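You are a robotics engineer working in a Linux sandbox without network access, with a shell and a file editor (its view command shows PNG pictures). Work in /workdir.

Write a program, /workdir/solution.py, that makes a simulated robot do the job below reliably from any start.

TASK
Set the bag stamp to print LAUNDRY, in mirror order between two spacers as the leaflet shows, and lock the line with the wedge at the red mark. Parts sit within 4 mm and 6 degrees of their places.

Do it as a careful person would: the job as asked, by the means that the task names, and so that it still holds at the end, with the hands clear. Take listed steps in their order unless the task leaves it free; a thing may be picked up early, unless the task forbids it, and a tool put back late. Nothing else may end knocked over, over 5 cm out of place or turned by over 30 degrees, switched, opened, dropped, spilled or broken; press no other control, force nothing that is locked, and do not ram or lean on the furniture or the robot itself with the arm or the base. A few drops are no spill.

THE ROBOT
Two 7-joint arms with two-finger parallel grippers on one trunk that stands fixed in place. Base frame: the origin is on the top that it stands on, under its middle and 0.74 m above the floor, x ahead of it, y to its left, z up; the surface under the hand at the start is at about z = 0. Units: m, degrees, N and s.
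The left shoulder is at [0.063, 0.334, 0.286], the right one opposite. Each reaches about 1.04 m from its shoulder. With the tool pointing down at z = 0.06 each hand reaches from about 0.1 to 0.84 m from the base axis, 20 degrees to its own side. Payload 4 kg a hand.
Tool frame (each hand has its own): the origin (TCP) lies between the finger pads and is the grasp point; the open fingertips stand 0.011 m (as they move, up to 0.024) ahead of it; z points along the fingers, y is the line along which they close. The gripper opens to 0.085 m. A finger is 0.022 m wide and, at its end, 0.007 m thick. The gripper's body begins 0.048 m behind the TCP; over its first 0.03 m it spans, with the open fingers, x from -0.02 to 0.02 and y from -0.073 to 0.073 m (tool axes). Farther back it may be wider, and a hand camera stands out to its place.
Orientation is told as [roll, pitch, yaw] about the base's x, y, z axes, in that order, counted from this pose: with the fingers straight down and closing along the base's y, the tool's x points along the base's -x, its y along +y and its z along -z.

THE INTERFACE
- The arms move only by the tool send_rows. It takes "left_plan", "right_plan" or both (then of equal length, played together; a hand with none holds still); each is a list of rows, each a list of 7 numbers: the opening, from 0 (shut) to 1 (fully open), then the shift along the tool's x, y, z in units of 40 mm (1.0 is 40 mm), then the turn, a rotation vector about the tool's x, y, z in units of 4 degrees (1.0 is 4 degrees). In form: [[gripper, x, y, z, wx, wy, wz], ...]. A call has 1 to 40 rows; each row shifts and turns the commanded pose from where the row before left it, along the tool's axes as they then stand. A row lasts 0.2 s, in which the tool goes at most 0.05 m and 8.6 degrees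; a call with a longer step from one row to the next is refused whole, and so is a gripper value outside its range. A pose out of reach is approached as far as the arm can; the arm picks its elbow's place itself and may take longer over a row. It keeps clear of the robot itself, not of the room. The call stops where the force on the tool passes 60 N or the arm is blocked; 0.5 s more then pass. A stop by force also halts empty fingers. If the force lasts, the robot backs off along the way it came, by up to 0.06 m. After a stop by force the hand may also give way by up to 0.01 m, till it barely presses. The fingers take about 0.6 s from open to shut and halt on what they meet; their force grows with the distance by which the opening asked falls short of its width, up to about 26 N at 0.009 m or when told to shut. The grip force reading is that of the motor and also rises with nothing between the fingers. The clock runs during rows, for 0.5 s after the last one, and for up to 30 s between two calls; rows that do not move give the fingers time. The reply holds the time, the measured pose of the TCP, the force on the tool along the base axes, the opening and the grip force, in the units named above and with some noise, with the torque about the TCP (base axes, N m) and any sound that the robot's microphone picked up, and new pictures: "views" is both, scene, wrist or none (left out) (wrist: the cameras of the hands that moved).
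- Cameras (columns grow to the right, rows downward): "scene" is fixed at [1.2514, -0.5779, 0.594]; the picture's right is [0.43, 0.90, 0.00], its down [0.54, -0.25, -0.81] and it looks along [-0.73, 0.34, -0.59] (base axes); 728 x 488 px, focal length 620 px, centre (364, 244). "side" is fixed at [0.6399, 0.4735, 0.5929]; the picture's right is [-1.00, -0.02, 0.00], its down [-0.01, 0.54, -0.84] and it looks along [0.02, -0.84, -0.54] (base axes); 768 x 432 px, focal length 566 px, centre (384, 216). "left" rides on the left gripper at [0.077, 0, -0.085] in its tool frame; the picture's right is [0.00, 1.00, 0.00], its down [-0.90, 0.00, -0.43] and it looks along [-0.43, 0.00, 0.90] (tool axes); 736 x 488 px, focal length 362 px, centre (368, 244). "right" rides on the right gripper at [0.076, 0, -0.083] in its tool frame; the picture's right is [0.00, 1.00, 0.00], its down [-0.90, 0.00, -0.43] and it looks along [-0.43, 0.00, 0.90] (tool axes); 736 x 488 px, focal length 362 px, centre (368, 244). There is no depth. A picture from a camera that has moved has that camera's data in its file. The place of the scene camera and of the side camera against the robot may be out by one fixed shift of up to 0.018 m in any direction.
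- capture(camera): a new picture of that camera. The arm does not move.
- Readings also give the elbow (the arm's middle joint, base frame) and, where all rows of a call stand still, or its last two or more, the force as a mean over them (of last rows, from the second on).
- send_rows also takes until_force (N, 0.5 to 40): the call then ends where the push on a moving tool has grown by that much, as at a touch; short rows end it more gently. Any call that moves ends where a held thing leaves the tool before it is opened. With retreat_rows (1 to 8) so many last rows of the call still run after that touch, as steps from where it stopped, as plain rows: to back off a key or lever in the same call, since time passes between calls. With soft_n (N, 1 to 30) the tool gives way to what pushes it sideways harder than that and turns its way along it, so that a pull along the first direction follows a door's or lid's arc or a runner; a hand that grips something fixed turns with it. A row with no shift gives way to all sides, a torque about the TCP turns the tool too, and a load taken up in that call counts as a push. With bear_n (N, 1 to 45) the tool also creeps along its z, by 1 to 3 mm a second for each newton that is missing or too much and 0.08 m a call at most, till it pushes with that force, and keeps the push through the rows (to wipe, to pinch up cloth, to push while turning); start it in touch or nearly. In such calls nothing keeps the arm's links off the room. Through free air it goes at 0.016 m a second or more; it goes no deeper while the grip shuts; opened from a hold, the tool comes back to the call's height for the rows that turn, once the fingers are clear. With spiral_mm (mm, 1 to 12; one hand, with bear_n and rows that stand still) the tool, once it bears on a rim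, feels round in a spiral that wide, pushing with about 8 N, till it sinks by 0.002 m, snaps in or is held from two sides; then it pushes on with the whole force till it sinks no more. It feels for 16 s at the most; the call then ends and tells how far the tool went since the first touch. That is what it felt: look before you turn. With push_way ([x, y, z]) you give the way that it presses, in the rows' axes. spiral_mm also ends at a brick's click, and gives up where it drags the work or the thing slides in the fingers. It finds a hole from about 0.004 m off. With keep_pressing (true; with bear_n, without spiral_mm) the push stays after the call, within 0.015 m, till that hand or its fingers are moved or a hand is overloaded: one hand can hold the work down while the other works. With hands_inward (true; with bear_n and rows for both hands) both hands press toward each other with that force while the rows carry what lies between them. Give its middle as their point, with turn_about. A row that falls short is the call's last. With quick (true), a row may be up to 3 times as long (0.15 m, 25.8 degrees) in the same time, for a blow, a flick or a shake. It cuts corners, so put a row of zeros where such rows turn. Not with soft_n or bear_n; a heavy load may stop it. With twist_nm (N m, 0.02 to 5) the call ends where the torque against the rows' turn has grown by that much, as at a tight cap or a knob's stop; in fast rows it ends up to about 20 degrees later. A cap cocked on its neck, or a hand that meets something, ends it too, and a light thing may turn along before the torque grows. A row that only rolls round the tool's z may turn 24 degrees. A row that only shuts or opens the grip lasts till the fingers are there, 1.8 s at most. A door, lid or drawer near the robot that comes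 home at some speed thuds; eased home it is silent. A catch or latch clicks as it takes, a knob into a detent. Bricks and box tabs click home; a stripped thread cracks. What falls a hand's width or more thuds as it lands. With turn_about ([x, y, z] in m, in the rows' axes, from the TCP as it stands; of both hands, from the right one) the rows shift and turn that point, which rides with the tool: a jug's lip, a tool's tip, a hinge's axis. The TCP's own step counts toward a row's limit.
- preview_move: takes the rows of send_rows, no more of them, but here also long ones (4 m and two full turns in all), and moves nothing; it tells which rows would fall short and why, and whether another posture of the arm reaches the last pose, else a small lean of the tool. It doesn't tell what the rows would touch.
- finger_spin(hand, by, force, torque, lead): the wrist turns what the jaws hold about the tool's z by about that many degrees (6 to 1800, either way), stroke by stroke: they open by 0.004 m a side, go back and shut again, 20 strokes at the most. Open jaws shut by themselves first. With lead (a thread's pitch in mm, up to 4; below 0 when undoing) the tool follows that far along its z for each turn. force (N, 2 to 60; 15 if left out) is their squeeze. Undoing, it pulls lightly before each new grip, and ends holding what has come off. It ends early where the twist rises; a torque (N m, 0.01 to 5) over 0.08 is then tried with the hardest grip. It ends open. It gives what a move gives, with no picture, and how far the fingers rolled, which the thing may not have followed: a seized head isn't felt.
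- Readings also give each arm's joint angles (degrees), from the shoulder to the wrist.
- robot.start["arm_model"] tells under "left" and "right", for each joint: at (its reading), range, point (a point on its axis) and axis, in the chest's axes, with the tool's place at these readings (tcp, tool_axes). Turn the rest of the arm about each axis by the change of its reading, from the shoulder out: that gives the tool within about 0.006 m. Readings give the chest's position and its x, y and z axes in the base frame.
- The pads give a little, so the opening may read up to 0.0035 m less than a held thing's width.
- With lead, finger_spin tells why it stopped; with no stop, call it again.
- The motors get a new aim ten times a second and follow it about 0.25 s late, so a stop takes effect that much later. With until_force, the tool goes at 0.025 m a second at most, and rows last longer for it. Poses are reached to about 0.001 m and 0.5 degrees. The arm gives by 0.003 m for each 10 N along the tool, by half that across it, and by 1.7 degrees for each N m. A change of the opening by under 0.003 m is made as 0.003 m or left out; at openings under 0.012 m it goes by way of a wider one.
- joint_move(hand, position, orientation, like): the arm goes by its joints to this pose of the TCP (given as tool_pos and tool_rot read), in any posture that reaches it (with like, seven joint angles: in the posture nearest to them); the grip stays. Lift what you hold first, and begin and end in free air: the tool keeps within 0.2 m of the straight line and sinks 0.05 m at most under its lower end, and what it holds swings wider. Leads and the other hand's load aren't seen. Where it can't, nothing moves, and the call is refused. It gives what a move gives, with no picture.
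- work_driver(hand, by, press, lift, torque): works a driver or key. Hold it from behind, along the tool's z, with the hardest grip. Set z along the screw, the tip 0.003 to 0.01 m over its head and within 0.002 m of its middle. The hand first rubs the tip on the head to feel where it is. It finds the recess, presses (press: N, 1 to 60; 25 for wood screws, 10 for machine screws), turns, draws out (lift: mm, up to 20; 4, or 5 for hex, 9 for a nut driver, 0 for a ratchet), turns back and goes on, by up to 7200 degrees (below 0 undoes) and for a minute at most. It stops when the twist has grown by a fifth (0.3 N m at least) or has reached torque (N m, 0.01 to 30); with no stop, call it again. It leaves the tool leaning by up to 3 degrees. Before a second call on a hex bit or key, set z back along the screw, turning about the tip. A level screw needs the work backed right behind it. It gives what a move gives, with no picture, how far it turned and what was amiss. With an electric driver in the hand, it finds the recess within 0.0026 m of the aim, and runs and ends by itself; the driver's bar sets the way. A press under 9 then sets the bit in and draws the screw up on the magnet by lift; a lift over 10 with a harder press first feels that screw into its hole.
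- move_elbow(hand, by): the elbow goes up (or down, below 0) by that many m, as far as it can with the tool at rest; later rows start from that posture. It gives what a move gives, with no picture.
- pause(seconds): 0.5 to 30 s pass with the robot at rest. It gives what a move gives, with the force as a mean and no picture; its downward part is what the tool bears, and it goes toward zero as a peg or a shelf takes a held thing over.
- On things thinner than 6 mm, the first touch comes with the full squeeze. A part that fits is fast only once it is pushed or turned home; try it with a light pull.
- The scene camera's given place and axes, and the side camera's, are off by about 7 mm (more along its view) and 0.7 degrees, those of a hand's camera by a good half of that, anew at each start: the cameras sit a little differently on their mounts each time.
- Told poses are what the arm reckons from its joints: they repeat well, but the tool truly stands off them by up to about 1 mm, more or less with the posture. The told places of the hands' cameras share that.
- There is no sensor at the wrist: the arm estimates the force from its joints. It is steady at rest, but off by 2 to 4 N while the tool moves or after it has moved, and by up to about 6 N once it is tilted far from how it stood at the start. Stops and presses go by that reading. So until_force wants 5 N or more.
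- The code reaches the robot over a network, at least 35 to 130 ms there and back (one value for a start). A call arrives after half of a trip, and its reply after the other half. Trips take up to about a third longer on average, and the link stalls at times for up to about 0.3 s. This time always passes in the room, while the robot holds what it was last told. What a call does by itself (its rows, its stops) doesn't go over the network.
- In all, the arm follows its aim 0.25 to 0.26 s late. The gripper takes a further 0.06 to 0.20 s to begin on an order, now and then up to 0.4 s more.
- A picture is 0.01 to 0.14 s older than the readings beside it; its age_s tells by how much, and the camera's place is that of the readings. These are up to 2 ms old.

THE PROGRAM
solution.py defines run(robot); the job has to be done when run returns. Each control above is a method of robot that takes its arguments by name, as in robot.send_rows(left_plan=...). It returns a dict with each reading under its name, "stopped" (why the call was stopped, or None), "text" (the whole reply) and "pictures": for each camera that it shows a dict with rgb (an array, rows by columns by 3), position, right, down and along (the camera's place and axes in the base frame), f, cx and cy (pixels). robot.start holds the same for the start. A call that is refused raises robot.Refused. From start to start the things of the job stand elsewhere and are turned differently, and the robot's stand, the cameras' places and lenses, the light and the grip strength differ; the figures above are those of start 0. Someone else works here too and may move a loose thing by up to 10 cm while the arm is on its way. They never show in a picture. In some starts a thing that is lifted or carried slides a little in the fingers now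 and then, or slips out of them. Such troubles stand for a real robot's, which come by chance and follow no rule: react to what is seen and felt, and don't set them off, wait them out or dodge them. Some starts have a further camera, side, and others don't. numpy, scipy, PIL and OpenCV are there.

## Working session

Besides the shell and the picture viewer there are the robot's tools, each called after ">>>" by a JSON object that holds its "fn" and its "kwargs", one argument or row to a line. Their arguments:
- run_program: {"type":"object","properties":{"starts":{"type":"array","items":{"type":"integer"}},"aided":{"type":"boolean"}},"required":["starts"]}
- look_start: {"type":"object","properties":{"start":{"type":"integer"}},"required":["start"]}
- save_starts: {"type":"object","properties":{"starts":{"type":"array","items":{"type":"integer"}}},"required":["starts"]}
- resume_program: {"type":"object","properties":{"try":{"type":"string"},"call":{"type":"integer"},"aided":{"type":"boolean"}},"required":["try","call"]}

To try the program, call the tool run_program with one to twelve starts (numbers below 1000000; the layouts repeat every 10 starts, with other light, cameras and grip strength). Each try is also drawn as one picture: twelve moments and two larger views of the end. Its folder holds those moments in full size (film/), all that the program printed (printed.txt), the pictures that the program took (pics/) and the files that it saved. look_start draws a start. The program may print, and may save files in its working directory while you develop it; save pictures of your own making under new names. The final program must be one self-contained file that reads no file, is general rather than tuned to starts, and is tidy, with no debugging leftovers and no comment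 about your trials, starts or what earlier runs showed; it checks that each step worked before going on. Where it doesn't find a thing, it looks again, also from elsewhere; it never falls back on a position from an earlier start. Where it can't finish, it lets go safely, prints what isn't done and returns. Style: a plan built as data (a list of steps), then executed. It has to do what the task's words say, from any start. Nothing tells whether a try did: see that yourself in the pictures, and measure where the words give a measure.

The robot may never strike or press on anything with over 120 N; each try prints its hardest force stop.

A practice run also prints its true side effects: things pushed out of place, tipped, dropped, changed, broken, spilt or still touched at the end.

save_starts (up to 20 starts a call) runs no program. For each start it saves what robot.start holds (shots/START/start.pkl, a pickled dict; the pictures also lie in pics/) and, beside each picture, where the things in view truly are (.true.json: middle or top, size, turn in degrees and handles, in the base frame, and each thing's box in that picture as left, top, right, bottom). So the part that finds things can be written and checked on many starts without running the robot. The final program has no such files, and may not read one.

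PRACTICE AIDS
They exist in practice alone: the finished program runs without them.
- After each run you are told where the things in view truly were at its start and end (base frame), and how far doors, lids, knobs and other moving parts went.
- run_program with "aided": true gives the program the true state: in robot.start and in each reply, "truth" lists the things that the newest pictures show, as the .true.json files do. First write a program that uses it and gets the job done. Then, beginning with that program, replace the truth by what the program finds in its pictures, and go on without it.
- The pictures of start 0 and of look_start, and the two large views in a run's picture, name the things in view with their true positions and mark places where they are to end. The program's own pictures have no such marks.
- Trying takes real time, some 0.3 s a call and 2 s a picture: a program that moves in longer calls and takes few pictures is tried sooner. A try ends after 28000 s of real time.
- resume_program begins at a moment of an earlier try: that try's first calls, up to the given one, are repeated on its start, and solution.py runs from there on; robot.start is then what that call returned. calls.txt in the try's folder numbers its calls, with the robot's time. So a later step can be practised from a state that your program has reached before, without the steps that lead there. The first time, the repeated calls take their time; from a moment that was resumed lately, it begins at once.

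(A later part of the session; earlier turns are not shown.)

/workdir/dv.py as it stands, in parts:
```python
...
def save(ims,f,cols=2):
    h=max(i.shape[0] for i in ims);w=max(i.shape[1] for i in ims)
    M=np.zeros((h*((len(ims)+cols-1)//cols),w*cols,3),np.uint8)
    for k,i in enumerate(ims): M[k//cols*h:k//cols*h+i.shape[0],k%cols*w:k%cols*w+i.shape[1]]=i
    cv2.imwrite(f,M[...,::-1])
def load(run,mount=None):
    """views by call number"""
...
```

```bash
cd /workdir; ls; cat src/10_base.py
```

```text
body.py
core.py
crop.py
dv.py
geo.pkl
geo.py
hooks.py
log002.pkl
log003.pkl
lst.py
m1.npy
mont.py
off.py
pics
runs
shots
solution.py
src
start0
v
xlib.py
xp1.py
"""Set the bag stamp to print LAUNDRY and lock the line with the wedge.

Lengths are in mm and angles in degrees; poses are 4 x 4 matrices in the base frame.
A thing's own frame stands on the middle of its foot, with x along the line of type
(toward the red mark) and y toward the head of the letters.
"""
from dataclasses import dataclass
from functools import cached_property

import cv2
import numpy as np
from scipy import ndimage
from scipy.spatial.transform import Rotation

# ---------------------------------------------------------------- the kit

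LENGTH = 30.0                      # of every part, across the line
BODY, RELIEF, STROKE = 25.0, 2.0, 1.8
POCKET_X, POCKET_Y, FLOOR, RIM = 97.0, 15.7, 10.0, 21.0
WIDTH = {"L": 18, "A": 24, "U": 22, "N": 23, "D": 21, "R": 20, "Y": 25,
         "P": 19, "T": 27, "V": 26, "spacer": 14, "wedge": 10}
H = 10.5                           # half the height of a letter's centre lines
STROKES = {                        # mirrored, as they stand on the blocks
    "L": [[(5, H), (5, -H), (-5, -H)]],
    "A": [[(-8, -H), (0, H), (8, -H)], [(-5.6, -4.2), (5.6, -4.2)]],
    "U": [[(-7, H), (-7, -6.3), (-3.5, -H), (3.5, -H), (7, -6.3), (7, H)]],
    "N": [[(-7.5, H), (-7.5, -H), (7.5, H), (7.5, -H)]],
    "D": [[(6.5, H), (-1, H), (-6.5, 5.2), (-6.5, -5.2), (-1, -H), (6.5, -H), (6.5, H)]],
    "R": [[(6, -H), (6, H), (-2.2, H), (-6, 7.3), (-6, 2.7), (-2.2, -0.4), (6, -0.4)],
          [(0, -0.4), (-6, -H)]],
    "Y": [[(-8.5, H), (0, 0), (8.5, H)], [(0, 0), (0, -H)]],
    "P": [[(5.5, -H), (5.5, H), (-2, H), (-5.5, 7.3), (-5.5, 1.7), (-2, -1.4), (5.5, -1.4)]],
    "T": [[(-9.5, H), (9.5, H)], [(0, H), (0, -H)]],
    "V": [[(-9, H), (0, -H), (9, H)]],
}
HEIGHT = {**dict.fromkeys(STROKES, BODY), "spacer": 22.0, "wedge": 24.0}
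SAME_TURNED_ROUND = ("N", "spacer", "wedge")


class Trouble(Exception):
    """A step did not work, but may on another attempt."""


class GiveUp(Exception):
    """The job cannot be finished."""


# ---------------------------------------------------------------- geometry

X, Y, Z = np.eye(3)


def unit(v):
    return v / np.maximum(np.linalg.norm(v, axis=-1, keepdims=True), 1e-9)


def wrap(angle):
    return (angle + 180.0) % 360.0 - 180.0


def frame(position=(0, 0, 0), rotation=np.eye(3)):
    pose = np.eye(4)
    pose[:3, :3], pose[:3, 3] = rotation, position
    return pose


def shift(x=0.0, y=0.0, z=0.0):
    return frame((x, y, z))


def turn(rotvec):
    return frame(rotation=Rotation.from_rotvec(rotvec, degrees=True).as_matrix())


def twist(step):
    """The pose reached by a shift (first three numbers) and a turn (last three)."""
    return shift(*step[:3]) @ turn(step[3:])


def between(a, b):
    """Shift and turn from pose a to pose b, in the axes of a."""
    d = inv(a) @ b
    return np.r_[d[:3, 3], Rotation.from_matrix(d[:3, :3]).as_rotvec(degrees=True)]


def inv(pose):
    return frame(-pose[:3, :3].T @ pose[:3, 3], pose[:3, :3].T)


def apply(pose, points):
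    return np.asarray(points) @ pose[:3, :3].T + pose[:3, 3]


def standing(x, y, yaw, z=0.0):
    return shift(x, y, z) @ turn(yaw * Z)


def heading(pose):
    return np.degrees(np.arctan2(-pose[0, 1], pose[1, 1]))


def tilt(pose):
    return np.degrees(np.arccos(np.clip(pose[2, 2], -1, 1)))


def box(x0, x1, y0, y1, z0, z1):
    return np.array([[x0, y0, z0], [x1, y1, z1]], float)


def hidden_by(eye, points, pose, boxes, margin):
    """Which points lie behind one of the boxes (given in the frame pose), seen from eye."""
    back = inv(pose)
    start = apply(back, eye)
    rays = apply(back, points) - start
    rays[np.abs(rays) < 1e-9] = 1e-9
    hidden = np.zeros(len(points), bool)
    for low, high in boxes:
        a, b = (low - margin - start) / rays, (high + margin - start) / rays
        enter, leave = np.minimum(a, b).max(1), np.maximum(a, b).min(1)
        hidden |= (enter < leave) & (enter < 1) & (leave > 0)
    return hidden


# ---------------------------------------------------------------- shapes

# What the picture does across an edge, going outward from the solid.
LIGHTER, DARKER, LESS_WARM, CHANGES = range(4)


def edge(a, b, face, other, cue, outline=True, step=2.5):
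    """Sample rows: point, tangent, normals of the two faces, cue, shows as outline only."""
    a, b = np.array(a, float), np.array(b, float)
    length = np.linalg.norm(b - a)
    spots = np.linspace(1.2, length - 1.2, max(2, int(length / step)))
    return [np.r_[a + s * unit(b - a), unit(b - a), face, other, cue, outline] for s in spots]


def box_edges(solid, cue, outline=True, step=2.5, keep=lambda normal: True):
    rows = []
    for along in range(3):
        i, j = (along + 1) % 3, (along + 2) % 3
        for side_i in (0, 1):
            for side_j in (0, 1):
                ends = solid.copy()
                ends[:, i], ends[:, j] = solid[side_i, i], solid[side_j, j]
                faces = np.eye(3)[i] * (2 * side_i - 1), np.eye(3)[j] * (2 * side_j - 1)
                if keep(faces[0] + faces[1]):
                    rows += edge(*ends, *faces, cue, outline, step)
    return rows


def segments(letter):
    return [np.array(pair, float) for line in STROKES[letter] for pair in zip(line, line[1:])]


def stroke_distance(letter, xy):
    nearest = np.inf
    for a, b in segments(letter):
        along = np.clip((xy - a) @ (b - a) / ((b - a) @ (b - a)), 0, 1)
        nearest = np.minimum(nearest, np.linalg.norm(xy - a - along[..., None] * (b - a), axis=-1))
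    return nearest


def relief_edges(letter):
    rows = []
    for a, b in segments(letter):
        t = unit(b - a)
        n = np.array([-t[1], t[0]])
        spots = np.linspace(a, b, int(np.linalg.norm(b - a) / 2) + 2)
        walls = [(p, s * n) for p in spots for s in (1, -1)] + [(a, -t), (b, t)]
        for p, out in walls:
            if stroke_distance(letter, p + 3.2 * out) > 3.1:
                for z, face in ((BODY + RELIEF, Z), (BODY, -Z)):
                    rows.append(np.r_[p + STROKE * out, z, -out[1], out[0], 0, face, out, 0,
                                      LIGHTER, True])
    return rows


class Shape:
    """The solid boxes of a thing and points on the edges that show in pictures."""

    def __init__(self, boxes, rows):
        rows = np.array(rows)
        self.boxes = boxes
        self.points, self.tangents, self.faces, self.others = np.split(rows[:, :12], 4, axis=1)
        self.cues, self.outline = rows[:, 12].astype(int), rows[:, 13] > 0


def part_box(kind, inset=0.0):
    x, y = WIDTH[kind] / 2 - inset, LENGTH / 2 - inset
    return box(-x, x, -y, y, 0, HEIGHT[kind] - inset)


def part_shape(kind):
    if kind == "spacer":
        rows = box_edges(part_box(kind, 0.2), CHANGES, outline=False, step=2)
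    elif kind == "wedge":
        rows = wedge_edges()
    else:
        rows = box_edges(part_box(kind, 0.15), LESS_WARM, step=4) + relief_edges(kind)
    return Shape([part_box(kind)], rows)


def wedge_edges():
    """Straight above, tapering toward the foot."""
    x, y, top, waist, foot = WIDTH["wedge"] / 2, LENGTH / 2, HEIGHT["wedge"] - 0.2, 9.0, 3.8
    rows = box_edges(box(-x, x, -y, y, waist, top), LESS_WARM, step=2, keep=lambda n: n[2] >= 0)
    rows += box_edges(box(-foot, foot, -y, y, 0, top), LESS_WARM, step=2, keep=lambda n: n[2] < 0)
    return rows


def chase_shape():
    base, rim = box(-111, 111, -32, 32, 0, FLOOR), box(-108, 108.8, -26.8, 26.8, FLOOR, RIM - 0.3)
    x, y, top = POCKET_X + 0.15, POCKET_Y + 0.1, RIM - 0.3
    rows = box_edges(base, LIGHTER, step=6)
    rows += box_edges(rim, CHANGES, step=4, keep=lambda n: n[2] > 0)
    for s in (1, -1):
        rows += edge((-x, s * y, top), (x, s * y, top), Z, -s * Y, DARKER, False, 4)
        rows += edge((s * x, -y, top), (s * x, y, top), Z, -s * X, DARKER, False, 2)
    for a, b, out in (((100.1, -12), (100.1, 12), -X), ((106.1, -12), (106.1, 12), X),
                      ((100.1, -12), (106.1, -12), -Y), ((100.1, 12), (106.1, 12), Y)):
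        rows += edge((*a, RIM), (*b, RIM), Z, out, LESS_WARM, False, 2)
    walls = [box(-108, -x, -26.8, 26.8, FLOOR, top), box(x, 108.8, -26.8, 26.8, FLOOR, top),
             box(-x, x, -26.8, -y, FLOOR, top), box(-x, x, y, 26.8, FLOOR, top)]
    return Shape([base] + walls, rows)


SHAPES = {**{kind: part_shape(kind) for kind in WIDTH}, "chase": chase_shape()}


@dataclass(eq=False)
class Thing:
    kind: str
    pose: np.ndarray

    @property
    def shape(self):
        return SHAPES[self.kind]

    @property
    def middle(self):
        return apply(self.pose, HEIGHT.get(self.kind, RIM) / 2 * Z)


# ---------------------------------------------------------------- the gripper

FULL_OPENING = 85.0
FINGER_WIDTH, FINGER_THICKNESS = 22.0, 7.0
POINTING_DOWN = turn(180 * Y)


def tip_length(opening):
    """How far the fingertips stand ahead of the TCP; they swing forward as they shut."""
    return np.sqrt(57.1 ** 2 - (opening / 2 - 5.3) ** 2) - 32.7


def gripper_boxes(opening):
    gap, tip = opening / 2, tip_length(opening)
    one_side = [box(-11, 11, gap, gap + 7.5, tip - 38, tip),
                box(-9, 9, gap + 5, gap + 16, tip - 40, tip - 9),
                box(-21, 21, gap - 1, 80, -75, tip - 34),
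                box(-21, 21, 8, gap + 10, -75, tip - 34 - 0.25 * gap)]
    one_side[3][0, 1] = min(gap - 1, 0.72 * gap)
    other_side = [np.sort(b * [1, -1, 1], axis=0) for b in one_side]
    return one_side + other_side + [box(-38, 38, -45, 45, -140, -58)]
```

```bash
cd /workdir; cat src/20_view.py; cat src/40_arm.py
```

```text
# ---------------------------------------------------------------- pictures

class Mount:
    """How the hand camera truly sits against its told place: a shift and a turn."""

    def __init__(self, told):
        self.told, self.error = told, np.zeros(6)


def told_camera(picture):
    axes = np.array([picture[name] for name in ("right", "down", "along")]).T
    return frame(1000 * np.array(picture["position"]), Rotation.from_matrix(axes).as_matrix())


class View:
    """One picture of the hand camera, with the tool's pose and opening at that time."""

    def __init__(self, picture, mount, opening):
        self.told = told_camera(picture)
        self.focal = picture["f"]
        self.centre = np.array([picture["cx"], picture["cy"]]) - 0.5
        self.rgb = np.asarray(picture["rgb"])
        self.mount, self.opening = mount, opening
        self.tool = self.told @ inv(mount.told)

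    @cached_property
    def image(self):
        """Smoothed colours, scaled to a standard brightness."""
        image = cv2.GaussianBlur(self.rgb.astype(np.float32), (0, 0), 0.7)
        return image * np.float32(120 / max(np.percentile(image[::4, ::4].mean(2), 70), 30))

    @property
    def camera(self):
        return self.told @ twist(self.mount.error)

    def project(self, points):
        seen = apply(inv(self.camera), points)
        return self.focal * seen[..., :2] / np.maximum(seen[..., 2:], 1e-3) + self.centre

    def on_level(self, pixels, z):
        """Where the rays through these pixels meet the level z."""
        camera = self.camera
        flat = (np.asarray(pixels, float) - self.centre) / self.focal
        rays = flat @ camera[:3, :2].T + camera[:3, 2]
        return camera[:3, 3] + rays * (z - camera[2, 3]) / np.minimum(rays[..., 2:], -1e-3)

    def sample(self, pixels, image=None):
        pixels = pixels.astype(np.float32)
        return cv2.remap(self.image if image is None else image, pixels[..., 0], pixels[..., 1],
                         cv2.INTER_CUBIC, borderMode=cv2.BORDER_REPLICATE)

    def shows(self, points, others=(), border=5):
        """Which points are in the picture, and behind neither the gripper nor other things."""
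        pixels, eye = self.project(points), self.camera[:3, 3]
        size = np.array(self.rgb.shape[1::-1])
        shown = ((pixels > border) & (pixels < size - border)).all(1)
        shown &= ~hidden_by(eye, points, self.tool, gripper_boxes(self.opening), 1.0)
        for other in others:
            shown &= ~hidden_by(eye, points, other.pose, other.shape.boxes, 0.8)
        return shown

    def edges(self, thing, others=()):
        """The thing's visible edge samples: their numbers, pixels and outward directions."""
        shape, pose = thing.shape, thing.pose
        eye = self.camera[:3, 3]
        toward = unit(apply(inv(pose), eye) - shape.points)
        a, b = (toward * shape.faces).sum(1), (toward * shape.others).sum(1)
        facing = np.where(shape.outline, a * b < 0, np.maximum(a, b) > 0.05)
        index = np.flatnonzero(facing)
        points = apply(pose, shape.points[index])
        near = [o for o in others if o is not thing and
                np.linalg.norm(o.middle - thing.middle) < (150 if "chase" in (o.kind, thing.kind) else 70)]
        shown = self.shows(points, near) & ~hidden_by(eye, points, pose, shape.boxes, -0.5)
        index, points = index[shown], points[shown]
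        pixels = self.project(points)
        along = self.project(points + 0.1 * shape.tangents[index] @ pose[:3, :3].T) - pixels
        normals = unit(along[:, ::-1] * [-1, 1])
        front = np.where((shape.outline & (b > a))[index, None], shape.faces[index], shape.others[index])
        outward = self.project(points + 0.1 * front @ pose[:3, :3].T) - pixels
        return index, pixels, normals * np.where((outward * normals).sum(1) < 0, -1, 1)[:, None]

    def find_edges(self, pixels, normals, cues, reach):
        """How far along each normal the picture shows the edge (NaN where it does not)."""
        steps = np.arange(-reach - 1, reach + 1.01, 0.5)
        lines = pixels[:, None] + steps[:, None] * normals[:, None]
        aside = (normals[:, ::-1] * [-1, 1])[:, None]
        profile = sum(self.sample(lines + k * aside) for k in (-1, 0, 1)) / 3
        strength = edge_strength(profile[:, 2:] - profile[:, :-2], cues[:, None])
        steps = steps[1:-1]
        before, here, after = strength[:, :-2], strength[:, 1:-1], strength[:, 2:]
        peaks = np.where((here >= before) & (here >= after), here, 0)
        best = (peaks * np.exp(-0.5 * (steps[1:-1] / reach) ** 2)).argmax(1)
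        a, b, c, peak = (v[np.arange(len(best)), best] for v in (before, here, after, peaks))
        offsets = steps[1:-1][best] + 0.25 * (a - c) / np.minimum(a - 2 * b + c, -1e-6)
        return np.where(peak > 3.0, offsets, np.nan)

    def support(self, thing, others=(), within=1.2):
        """The share of the thing's visible edge samples that the picture bears out; their count."""
        index, pixels, normals = self.edges(thing, others)
        if not len(index):
            return 0.0, 0
        offsets = self.find_edges(pixels, normals, thing.shape.cues[index], 2)
        return float(np.mean(np.abs(offsets) < within)), len(index)


def edge_strength(change, cues):
    light = change.mean(-1)
    return np.select([cues == LIGHTER, cues == DARKER, cues == LESS_WARM],
                     [light, -light, change[..., 2] - change[..., 0]],
                     np.linalg.norm(change, axis=-1) / np.sqrt(3))


# Spreads of a pose's six numbers (shift, turn) before a fit.
ON_TABLE = np.array([20, 20, 0.15, 0.05, 0.05, 20])
IN_POCKET = np.array([5, 2, 3, 1, 2, 3])
IN_FINGERS = np.array([3, 0.7, 0.3, 0.3, 2, 0.7])
MOUNT_SPREAD = np.array([4, 4, 4, 0.5, 0.5, 0.5])
EDGE_NOISE = 1.0                   # pixels; neighbouring samples err together


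def pixel_jacobian(view, pose, points, normals):
    """How far the points move along their normals (pixels) as the frame pose is twisted."""
    camera = view.camera
    seen = apply(inv(camera), points)
    slope = np.c_[normals, -(normals * seen[:, :2]).sum(1) / seen[:, 2]] * view.focal / seen[:, 2:]
    slope = slope @ camera[:3, :3].T @ pose[:3, :3]
    return np.c_[slope, np.radians(np.cross(apply(inv(pose), points), slope))]


def edge_errors(view, thing, others, reach):
    """Edge samples found in the picture: their points, normals and offsets in pixels."""
    index, pixels, normals = view.edges(thing, others)
    if not len(index):
        return np.zeros((0, 3)), np.zeros((0, 2)), np.zeros(0)
    offsets = view.find_edges(pixels, normals, thing.shape.cues[index], reach)
    found = np.isfinite(offsets)
    return apply(thing.pose, thing.shape.points[index[found]]), normals[found], offsets[found]


def robust_step(jacobian, offsets, spread, so_far, scale):
    """Least squares step that discounts stray edges and stays near the starting values."""
    step = np.zeros(len(spread))
    for _ in range(5):
        weights = 1 / (1 + ((offsets - jacobian @ step) / scale) ** 2) / EDGE_NOISE ** 2
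        weighted = jacobian.T * weights
        step = np.linalg.solve(weighted @ jacobian + np.diag(spread ** -2.0),
                               weighted @ offsets - so_far / spread ** 2)
    return step


def refine(thing, views, others=(), spread=ON_TABLE, reaches=(4, 3, 2, 2)):
    """Move the thing until its edges lie on those in the pictures."""
    origin = frame(thing.middle, thing.pose[:3, :3]) if spread is IN_FINGERS else thing.pose
    origin = origin if spread is not ON_TABLE else shift(*thing.middle)
    hold, total = inv(origin) @ thing.pose, np.zeros(6)
    for reach in reaches:
        jacobians, errors = [], []
        for view in views:
            points, normals, offsets = edge_errors(view, thing, others, reach)
            jacobians.append(pixel_jacobian(view, origin @ twist(total), points, normals))
            errors.append(offsets)
        total += robust_step(np.vstack(jacobians), np.concatenate(errors), spread, total, reach / 3)
        thing.pose = origin @ twist(total) @ hold


def calibrate(mount, views, things, reaches):
    """Fit the camera's mount together with the things that the views share."""
    spread = np.r_[MOUNT_SPREAD, np.tile(ON_TABLE * [1, 1, 0.1, 0.1, 0.1, 1], len(things))]
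    for reach in reaches:
        jacobians, errors = [], []
        for view in views:
            for k, thing in enumerate(things, 1):
                points, normals, offsets = edge_errors(view, thing, things, reach)
                jacobian = np.zeros((len(offsets), len(spread)))
                jacobian[:, :6] = -pixel_jacobian(view, view.camera, points, normals)
                jacobian[:, 6 * k:6 * k + 6] = pixel_jacobian(view, thing.pose, points, normals)
                jacobians.append(jacobian)
                errors.append(offsets)
        so_far = np.r_[mount.error, np.zeros(6 * len(things))]
        step = robust_step(np.vstack(jacobians), np.concatenate(errors), spread, so_far, reach / 3)
        mount.error = mount.error + step[:6]
        for k, thing in enumerate(things, 1):
            thing.pose = thing.pose @ twist(step[6 * k:6 * k + 6])


# ---------------------------------------------------------------- the arm

def tool_pose(position, yaw, lean=0.0):
    """Fingers down, the camera looking toward yaw; leaning swings the wrist that way."""
    return shift(*position) @ turn(yaw * Z) @ turn(lean * Y) @ POINTING_DOWN


class Arm:
    """One hand, moved along straight lines; it keeps track of the pose last commanded."""

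    def __init__(self, robot, side):
        self.robot, self.side = robot, side
        self.read(robot.start)
        self.mount = Mount(inv(self.pose) @ told_camera(robot.start["pictures"][side]))
        self.aim, self.asked = self.pose, FULL_OPENING
        model = robot.start["arm_model"][side]
        chest = np.array(robot.start["chest position"])
        self.shoulder = 1000 * (chest + [*model["point"][0][:2], model["point"][1][2]])
        self.yaw = heading(self.pose)

    def read(self, reply):
        rotation = Rotation.from_euler("xyz", reply[f"{self.side}_tool_rot"], degrees=True)
        position = 1000 * np.array(reply[f"{self.side}_tool_pos"])
        self.pose = frame(position, rotation.as_matrix()) @ POINTING_DOWN
        self.opening = 1000 * reply[f"{self.side}_grip_width"]
        self.force = np.array(reply[f"{self.side}_contact_force"])

    @property
    def position(self):
        return self.pose[:3, 3]

    def send(self, rows, **options):
        """Play the rows; tell why they were stopped, if they were."""
        for first in range(0, len(rows), 40):
            reply = self.robot.send_rows(**{f"{self.side}_plan": rows[first:first + 40]}, **options)
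            self.read(reply)
            if reply["stopped"]:
                return reply["stopped"]
        return None

    def row(self, step=np.zeros(6)):
        return [self.asked / FULL_OPENING, *(step[:3] / 40).tolist(), *(step[3:] / 4).tolist()]

    def follow(self, poses, pace=40.0, **options):
        rows, here, length = [], self.aim, 0.0
        for goal in poses:
            step = between(here, goal)
            distance = np.linalg.norm(step[:3])
            count = int(np.ceil(max(distance / pace, np.linalg.norm(step[3:]) / 8.0, 1)))
            way = [here @ twist(step * k / count) for k in range(count + 1)]
            rows += [self.row(between(a, b)) for a, b in zip(way, way[1:])]
            here, length = goal, length + distance + 3 * np.linalg.norm(step[3:])
        stopped = self.send(rows, **options)
        trust = 1.0 if stopped else np.clip(length / 150, 0.3, 1.0)
        self.aim = here @ twist(trust * between(here, self.pose))
        self.yaw += wrap(heading(self.pose) - self.yaw)
        return stopped

    def grip(self, opening):
        self.asked = float(np.clip(opening, 0, FULL_OPENING))
        self.send([self.row()])

    def look(self):
        reply = self.robot.send_rows(**{f"{self.side}_plan": [self.row()]})
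        self.read(reply)
        picture = self.robot.capture(camera=self.side)["pictures"][self.side]
        view = View(picture, self.mount, self.opening)
        self.pose = view.tool
        return view
```

```bash
cd /workdir; cat xp1.py; cat hooks.py; cat dv.py
```

```text
SURVEY_ONLY = True


def fmt(p): return np.round(p, 2).tolist()
def truths(robot):
    out = []
    for t in robot.truth:
        n = t['name'].split()
        k = n[1].upper() if n[0] == 'letter' else {'spacer': 'spacer', 'locking': 'wedge', 'stamp': 'chase'}.get(n[0])
        if k: out.append(Thing(k, standing(t['centre'][0] * 1000, t['centre'][1] * 1000, t['yaw'])))
    return out
def go(arm, pos, yaw, lean=0, **kw):
    n = int(abs(yaw - arm.yaw) // 60) + 1
    p0 = arm.aim[:3, 3]
    r = arm.follow([tool_pose(p0 + (np.array(pos) - p0) * (i + 1) / n, arm.yaw + (yaw - arm.yaw) * (i + 1) / n, lean) for i in range(n)], **kw)
    arm.yaw = yaw + wrap(heading(arm.pose) - yaw)
    return r
def unwrap(arm, pos, yaw):
    az = np.degrees(np.arctan2(pos[1] - arm.shoulder[1], pos[0] - arm.shoulder[0]))
    return az + (yaw - az) % 360, abs((yaw - az) % 360 - 180)
def run(robot):
    arm, left = Arm(robot, 'right'), Arm(robot, 'left')
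    left.follow([tool_pose((400, 300, 330), 0)])
    go(arm, [*arm.position[:2], 330], 0)
    go(arm, [520, -280, 300], 60)
    for az, rel in ((-10, 90), (8, 90), (26, 90), (26, 270), (8, 270), (-10, 270)):
        go(arm, [*apply(shift(*arm.shoulder) @ turn(az * Z), [550, 0, 0])[:2], 290], az + rel); arm.look()
    robot.capture(camera='scene')
    things = truths(robot)
    chase = [t for t in things if t.kind == 'chase'][0]
    views = []
    for yaw, z in ((270, 250), (270, 130), (180, 130), (90, 130)):
        go(arm, [*(chase.middle[:2] + [50, 50]), z], yaw); views.append(arm.look())
    calibrate(arm.mount, views[:1], things, (10, 8, 6, 4))
    calibrate(arm.mount, views, things, (8, 6, 5, 4, 3, 2, 2))
    print('mount', fmt(arm.mount.error))
    line, end = [], -POCKET_X
    if SURVEY_ONLY: return
    for kind in ['spacer', 'Y', 'R', 'D', 'N', 'U', 'A', 'L', 'spacer', 'wedge']:
        print('=====', kind, 'call', robot.n)
        w, h = WIDTH[kind], HEIGHT[kind]
        for attempt in range(3):
            robot.capture(camera='scene')
            cands = [t for t in truths(robot) if t.kind == kind and np.abs(apply(inv(chase.pose), t.middle)[:2] / [100, 20]).max() > 1]
            if not cands: cands = [t for t in things if t.kind == kind and t not in line]
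            part = min(cands, key=lambda t: t.middle[0])
            opts = [(a, b) for a in (0, 180) for b in (0, 180) if a == b or kind in SAME_TURNED_ROUND]
            a, b = min(opts, key=lambda o: max(unwrap(arm, part.middle, heading(part.pose) + o[0])[1], unwrap(arm, chase.middle, heading(chase.pose) + o[1])[1]))
            if a != b: part.pose = part.pose @ turn(180 * Z); a = b
            yaw = unwrap(arm, part.middle, heading(part.pose) + a)[0]
            arm.asked = 40
            go(arm, [*part.middle[:2], 75], yaw)
            view = arm.look(); p0 = part.pose
            refine(part, [view], reaches=(6, 4, 3, 2, 2)); s = view.support(part)
            print('part', fmt(between(p0, part.pose)), s)
            if s[0] > .5: break
        off = max(0, (FINGER_WIDTH - w) / 2 + 1.5) if line else 0
        depth = h + FLOOR - RIM - 2.0
        grasp = part.pose @ shift(off, 0, h - depth + tip_length(29)) @ turn(a * Z) @ POINTING_DOWN
        arm.follow([shift(z=15) @ grasp]); arm.follow([grasp], until_force=6)
        print('at grasp', fmt(between(grasp, arm.pose)), arm.force)
        arm.grip(20); print('width', arm.opening, robot.last['right_gripper_force'], arm.force, fmt(between(grasp, arm.pose)))
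        view = arm.look()
        hold = inv(arm.pose) @ part.pose
        hold = frame([hold[0, 3], 0, hold[2, 3]], np.round(hold[:3, :3]))
        def in_hand(view):
            part.pose = arm.pose @ hold; p0 = part.pose
            refine(part, [view], [chase] + line, IN_FINGERS)
            print('  in hand', fmt(between(p0, part.pose)), view.support(part, [chase] + line), 'w', arm.opening)
            return inv(arm.pose) @ part.pose
        in_hand(view)
        go(arm, [*arm.aim[:2, 3], arm.aim[2, 3] + 50], yaw)
        in_hand(arm.look())
        gap = 2.5 if kind != 'wedge' else (POCKET_X - end - w) / 2
        slot = lambda z, gap: chase.pose @ shift(end + gap + w / 2, 0, z)
        target = slot(50, gap) @ inv(hold)
        go(arm, target[:3, 3], unwrap(arm, target[:3, 3], heading(target))[0])
        for z in (RIM + 2.5, RIM + 2.5):
            view = arm.look(); hold2 = in_hand(view); p0 = chase.pose
            refine(chase, [view], line + [part], np.array([.1, 1, .3, .05, .05, .5])); print('  chase', fmt(between(p0, chase.pose)), view.support(chase, line + [part]))
            for t in line: t.pose = chase.pose @ inv(p0) @ t.pose
            target = slot(z, gap) @ inv(hold2)
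            arm.follow([target], pace=15); print('  err', fmt(between(target, arm.pose)))
        target = slot(FLOOR + 1, gap) @ inv(hold2)
        st = arm.follow([target], pace=3, until_force=6); print('  in', fmt(between(target, arm.pose)), arm.force)
        if kind != 'wedge':
            target = slot(FLOOR + 1, -0.3) @ inv(hold2)
            st = arm.follow([target], pace=1, until_force=6); print('  slid', fmt(between(target, arm.pose)), arm.force); gap = -0.3
        target = slot(FLOOR - 3, gap) @ inv(hold2)
        st = arm.follow([target], pace=1, until_force=6); print('  down', fmt(between(slot(FLOOR, gap) @ inv(hold2), arm.pose)), arm.force)
        if kind == 'wedge':
            in_hand(arm.look())
            st = arm.follow([shift(z=-10) @ arm.aim], pace=1, until_force=25); print('  push', fmt(between(slot(FLOOR, gap) @ inv(hold2), arm.pose)), arm.force)
            in_hand(arm.look())
            for k in range(3):
                arm.follow([shift(z=3) @ arm.aim], pace=1); print('  pull', fmt(between(slot(FLOOR, gap) @ inv(hold2), arm.pose)), arm.force)
            in_hand(arm.look())
            arm.follow([shift(z=-20) @ arm.aim], pace=1, until_force=25); print('  push', fmt(between(slot(FLOOR, gap) @ inv(hold2), arm.pose)), arm.force)
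        arm.grip(38)
        arm.follow([shift(z=35) @ arm.aim])
        arm.asked = 85
        go(arm, [*chase.middle[:2], 125], arm.yaw)
        view = arm.look(); p0 = chase.pose
        part.pose = slot(FLOOR, max(gap, 0)); line.append(part)
        refine(chase, [view], line); print('  chase', fmt(between(p0, chase.pose)), view.support(chase, line))
        for t in line:
            t.pose = chase.pose @ inv(p0) @ t.pose
            if view.support(t, [chase] + line)[1] > 20:
                refine(t, [view], [chase] + line, IN_POCKET); print('   ', t.kind, fmt(between(chase.pose, t.pose)), view.support(t, [chase] + line))
        end = between(chase.pose, part.pose)[0] + w / 2
    arm.grip(85)
    for yaw in (90, 180, 270):
        go(arm, [*(chase.middle[:2]), 100], yaw); arm.look()


# ======== dev hooks
import pickle as _pickle, traceback as _tb
class _Rec:
    def __init__(s, robot):
        s._r = robot; s.start = robot.start; s.Refused = robot.Refused; s.log = []; s.n = 0; s.last = robot.start; s.truth = robot.start.get('truth')
    def __getattr__(s, name):
        f = getattr(s._r, name)
        def call(**kw):
            r = f(**kw); s.n += 1
            q = {k: v for k, v in r.items() if k != 'pictures'}
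            q['pictures'] = {c: {**{k: v for k, v in p.items() if k != 'rgb'}, 'png': cv2.imencode('.png', p['rgb'])[1]} for c, p in r.get('pictures', {}).items()}
            s.log.append((name, kw, q))
            if r.get('truth'): s.truth = r['truth']
            if 't' in r: s.last = r
            if r.get('stopped'): print('   [%d] STOPPED: %s' % (s.n, r['stopped']))
            for line in r['text'].split('\n'):
                if line and not line.startswith(('t:', 'left', 'right', 'chest', 'taken', 'stopped')): print('   [%d] TEXT: %s' % (s.n, line))
            return r
        return call
_run = run
def run(robot):
    rec = _Rec(robot)
    try:
        _run(rec)
    except Exception:
        print(_tb.format_exc())
    finally:
        _pickle.dump((robot.start, rec.log), open('rec.pkl', 'wb'))
"""offline helpers"""
import pickle,cv2,numpy as np,importlib,sys,glob
def build():
    src=''.join(open(f).read() for f in sorted(glob.glob('/workdir/src/*.py')))
    open('/workdir/core.py','w').write(src)
build()
from core import *
import core
def draw(view,things,scale=1,grip=False,color=(0,255,0)):
    im=cv2.resize(view.rgb,None,fx=scale,fy=scale,interpolation=cv2.INTER_CUBIC)
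    if grip:
        g=np.stack(np.meshgrid(np.arange(0,736,3),np.arange(0,488,3)),-1).reshape(-1,2)
        P=apply(view.camera,np.c_[(g-view.centre)/view.focal,np.ones(len(g))]*300)
        for u in g[~view.shows(P,border=-5)]: im[int(u[1]*scale),int(u[0]*scale)]=(255,0,255)
    for t in things:
        i,px,n=view.edges(t,things)
        if not len(i): continue
        o=view.find_edges(px,n,t.shape.cues[i],2)
        for p,e,nn in zip(px,o,n):
            c=color if abs(e)<1.2 else (255,0,0)
            q=tuple(np.round(((p+.5)*scale-.5)*16).astype(int))
            cv2.circle(im,q,16 if scale>1 else 8,c,-1,cv2.LINE_AA,4)
    return im
def save(ims,f,cols=2):
    h=max(i.shape[0] for i in ims);w=max(i.shape[1] for i in ims)
    M=np.zeros((h*((len(ims)+cols-1)//cols),w*cols,3),np.uint8)
    for k,i in enumerate(ims): M[k//cols*h:k//cols*h+i.shape[0],k%cols*w:k%cols*w+i.shape[1]]=i
    cv2.imwrite(f,M[...,::-1])
def load(run,mount=None):
    """views by call number"""
    start,log=pickle.load(open(glob.glob(f'/workdir/runs/{run}*/rec.pkl')[0],'rb'))
    last=start;out={}
    tool=frame(1000*np.array(last['right_tool_pos']),Rotation.from_euler('xyz',last['right_tool_rot'],degrees=True).as_matrix())@POINTING_DOWN
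    mount=mount or Mount(inv(tool)@told_camera(start['pictures']['right']))
    for n,(name,kw,r) in enumerate(log,1):
        if 't' in r: last=r
        if 'right' in r['pictures']:
            p=dict(r['pictures']['right']);p['rgb']=cv2.imdecode(p['png'],1)
            tool=frame(1000*np.array(last['right_tool_pos']),Rotation.from_euler('xyz',last['right_tool_rot'],degrees=True).as_matrix())@POINTING_DOWN
            out[n]=View(p,mount,1000*last['right_grip_width']);out[n].truth=r.get('truth');out[n].n=n
    return out,start,log
```

```bash
cd /workdir; cat > /tmp/a.py <<'E'
from dv import *
V,s,l=load('006_start0')
print(list(V))
save([V[k].rgb for k in list(V)[:6]],'v/a.png',2)
import json
print(json.dumps(V[list(V)[0]].truth)[:1500])
E
PYTHONPATH=. python /tmp/a.py; ls runs
```

```text
002_start1
003_start1
004_start9
005_start19
006_start0
006_start11
006_start15
006_start2
006_start3
006_start4
006_start5
006_start6
006_start7
006_start8Traceback (most recent call last):
  File "/tmp/a.py", line 1, in <module>
    from dv import *
  File "/workdir/dv.py", line 2, in <module>
    import pickle,cv2,numpy as np,importlib,sys,glob
ModuleNotFoundError: No module named 'cv2'
```

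View /workdir/v/a.png

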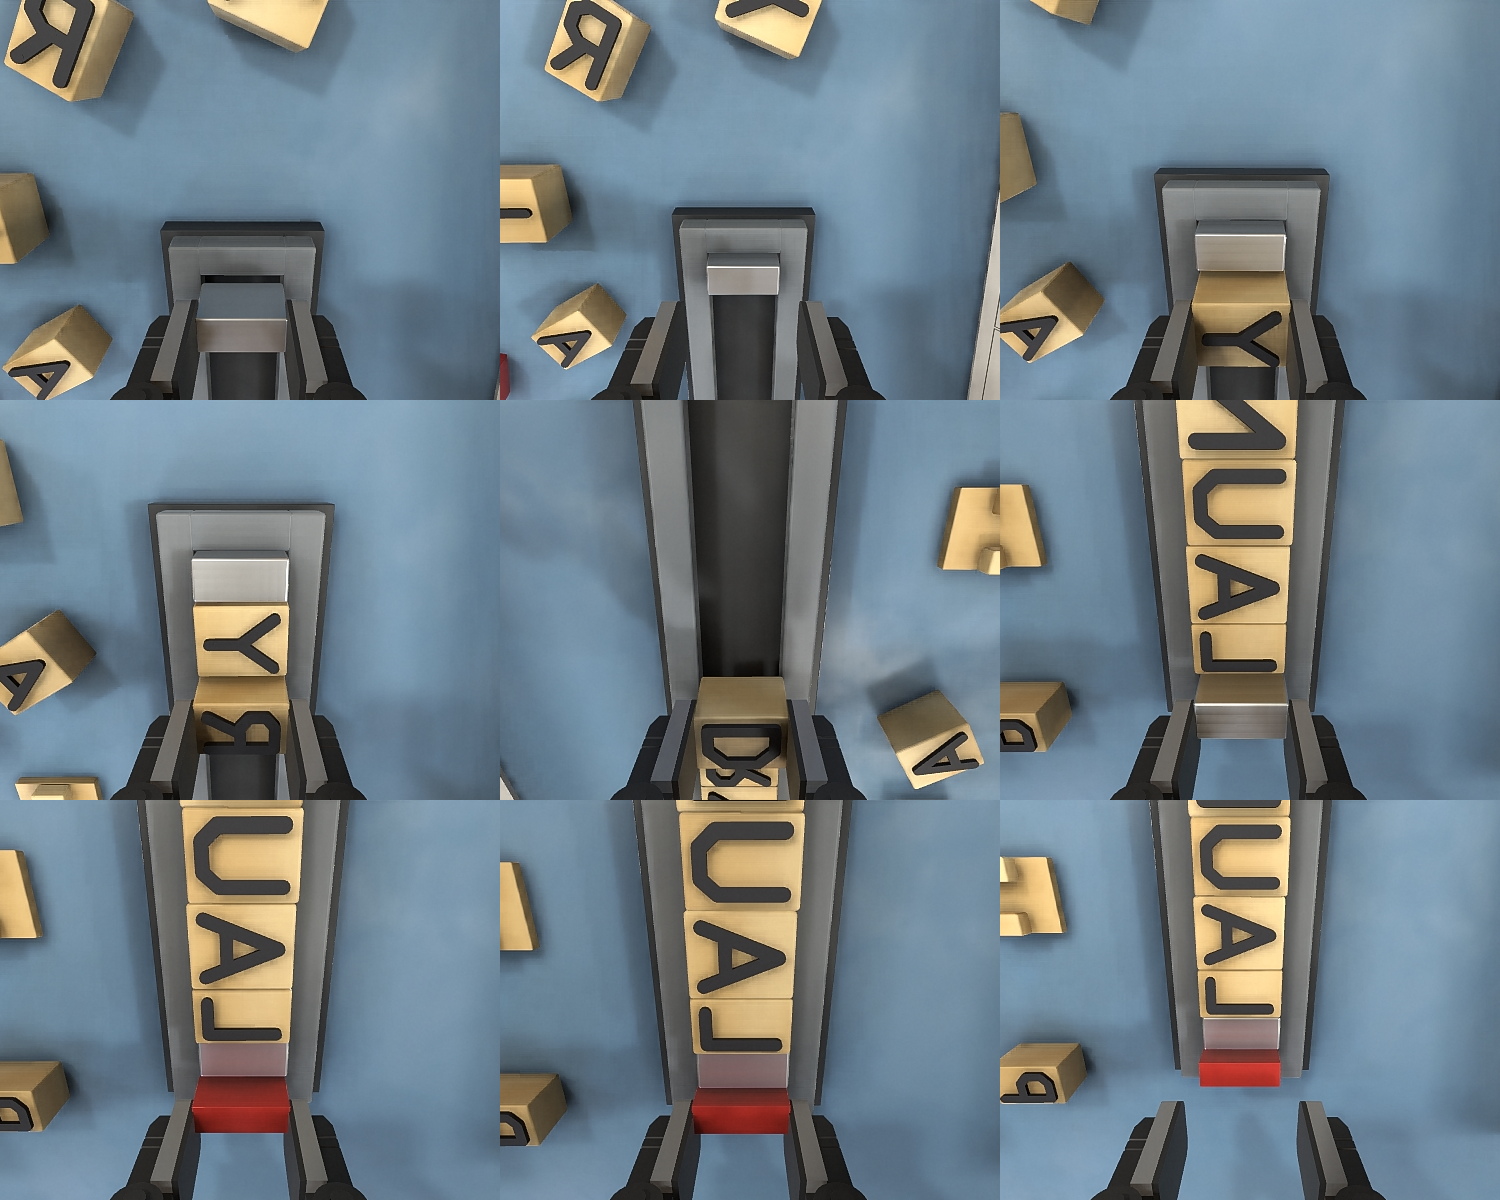

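```bash
cd /workdir; echo $PYTHONPATH; cp /tmp/a.py t_a.py; python t_a.py
```

```text
[6, 9, 12, 15, 18, 21, 25, 28, 31, 34]
[{"name": "stamp chase", "centre": [0.55, -0.392, 0.011], "size": [0.222, 0.064, 0.021], "yaw": -22.0, "tilt": 0, "foot_top_z": [0.0, 0.021]}, {"name": "spacer block", "centre": [0.477, -0.029, 0.011], "size": [0.014, 0.03, 0.022], "yaw": 73.0, "tilt": 0, "foot_top_z": [0.0, 0.022]}, {"name": "letter y block", "centre": [0.77, -0.418, 0.014], "size": [0.025, 0.03, 0.027], "yaw": -40.0, "tilt": 0, "foot_top_z": [0.0, 0.027]}, {"name": "letter r block", "centre": [0.71, -0.228, 0.014], "size": [0.02, 0.03, 0.027], "yaw": -7.0, "tilt": 0, "foot_top_z": [0.0, 0.027]}, {"name": "letter d block", "centre": [0.359, -0.216, 0.014], "size": [0.021, 0.03, 0.027], "yaw": -103.0, "tilt": 0, "foot_top_z": [0.0, 0.027]}, {"name": "letter n block", "centre": [0.843, -0.449, 0.014], "size": [0.023, 0.03, 0.027], "yaw": 130.0, "tilt": 0, "foot_top_z": [0.0, 0.027]}, {"name": "letter u block", "centre": [0.451, -0.25, 0.014], "size": [0.022, 0.03, 0.027], "yaw": 107.0, "tilt": 0, "foot_top_z": [0.0, 0.027]}, {"name": "letter a block", "centre": [0.423, -0.297, 0.014], "size": [0.024, 0.03, 0.027], "yaw": 45.0, "tilt": 0, "foot_top_z": [0.0, 0.027]}, {"name": "letter l block", "centre": [0.807, -0.342, 0.014], "size": [0.018, 0.03, 0.027], "yaw": -131.0, "tilt": 0, "foot_top_z": [0.0, 0.027]}, {"name": "spacer block", "centre": [0.462, -0.087, 0.011], "size": [0.014, 0.03, 0.022], "yaw": 20.0, "tilt": 0, "foot_top_z": [0.0, 0.022]}, {"name": "locking wedge", "centre": [0.69, -0.344, 0.012], "si
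```

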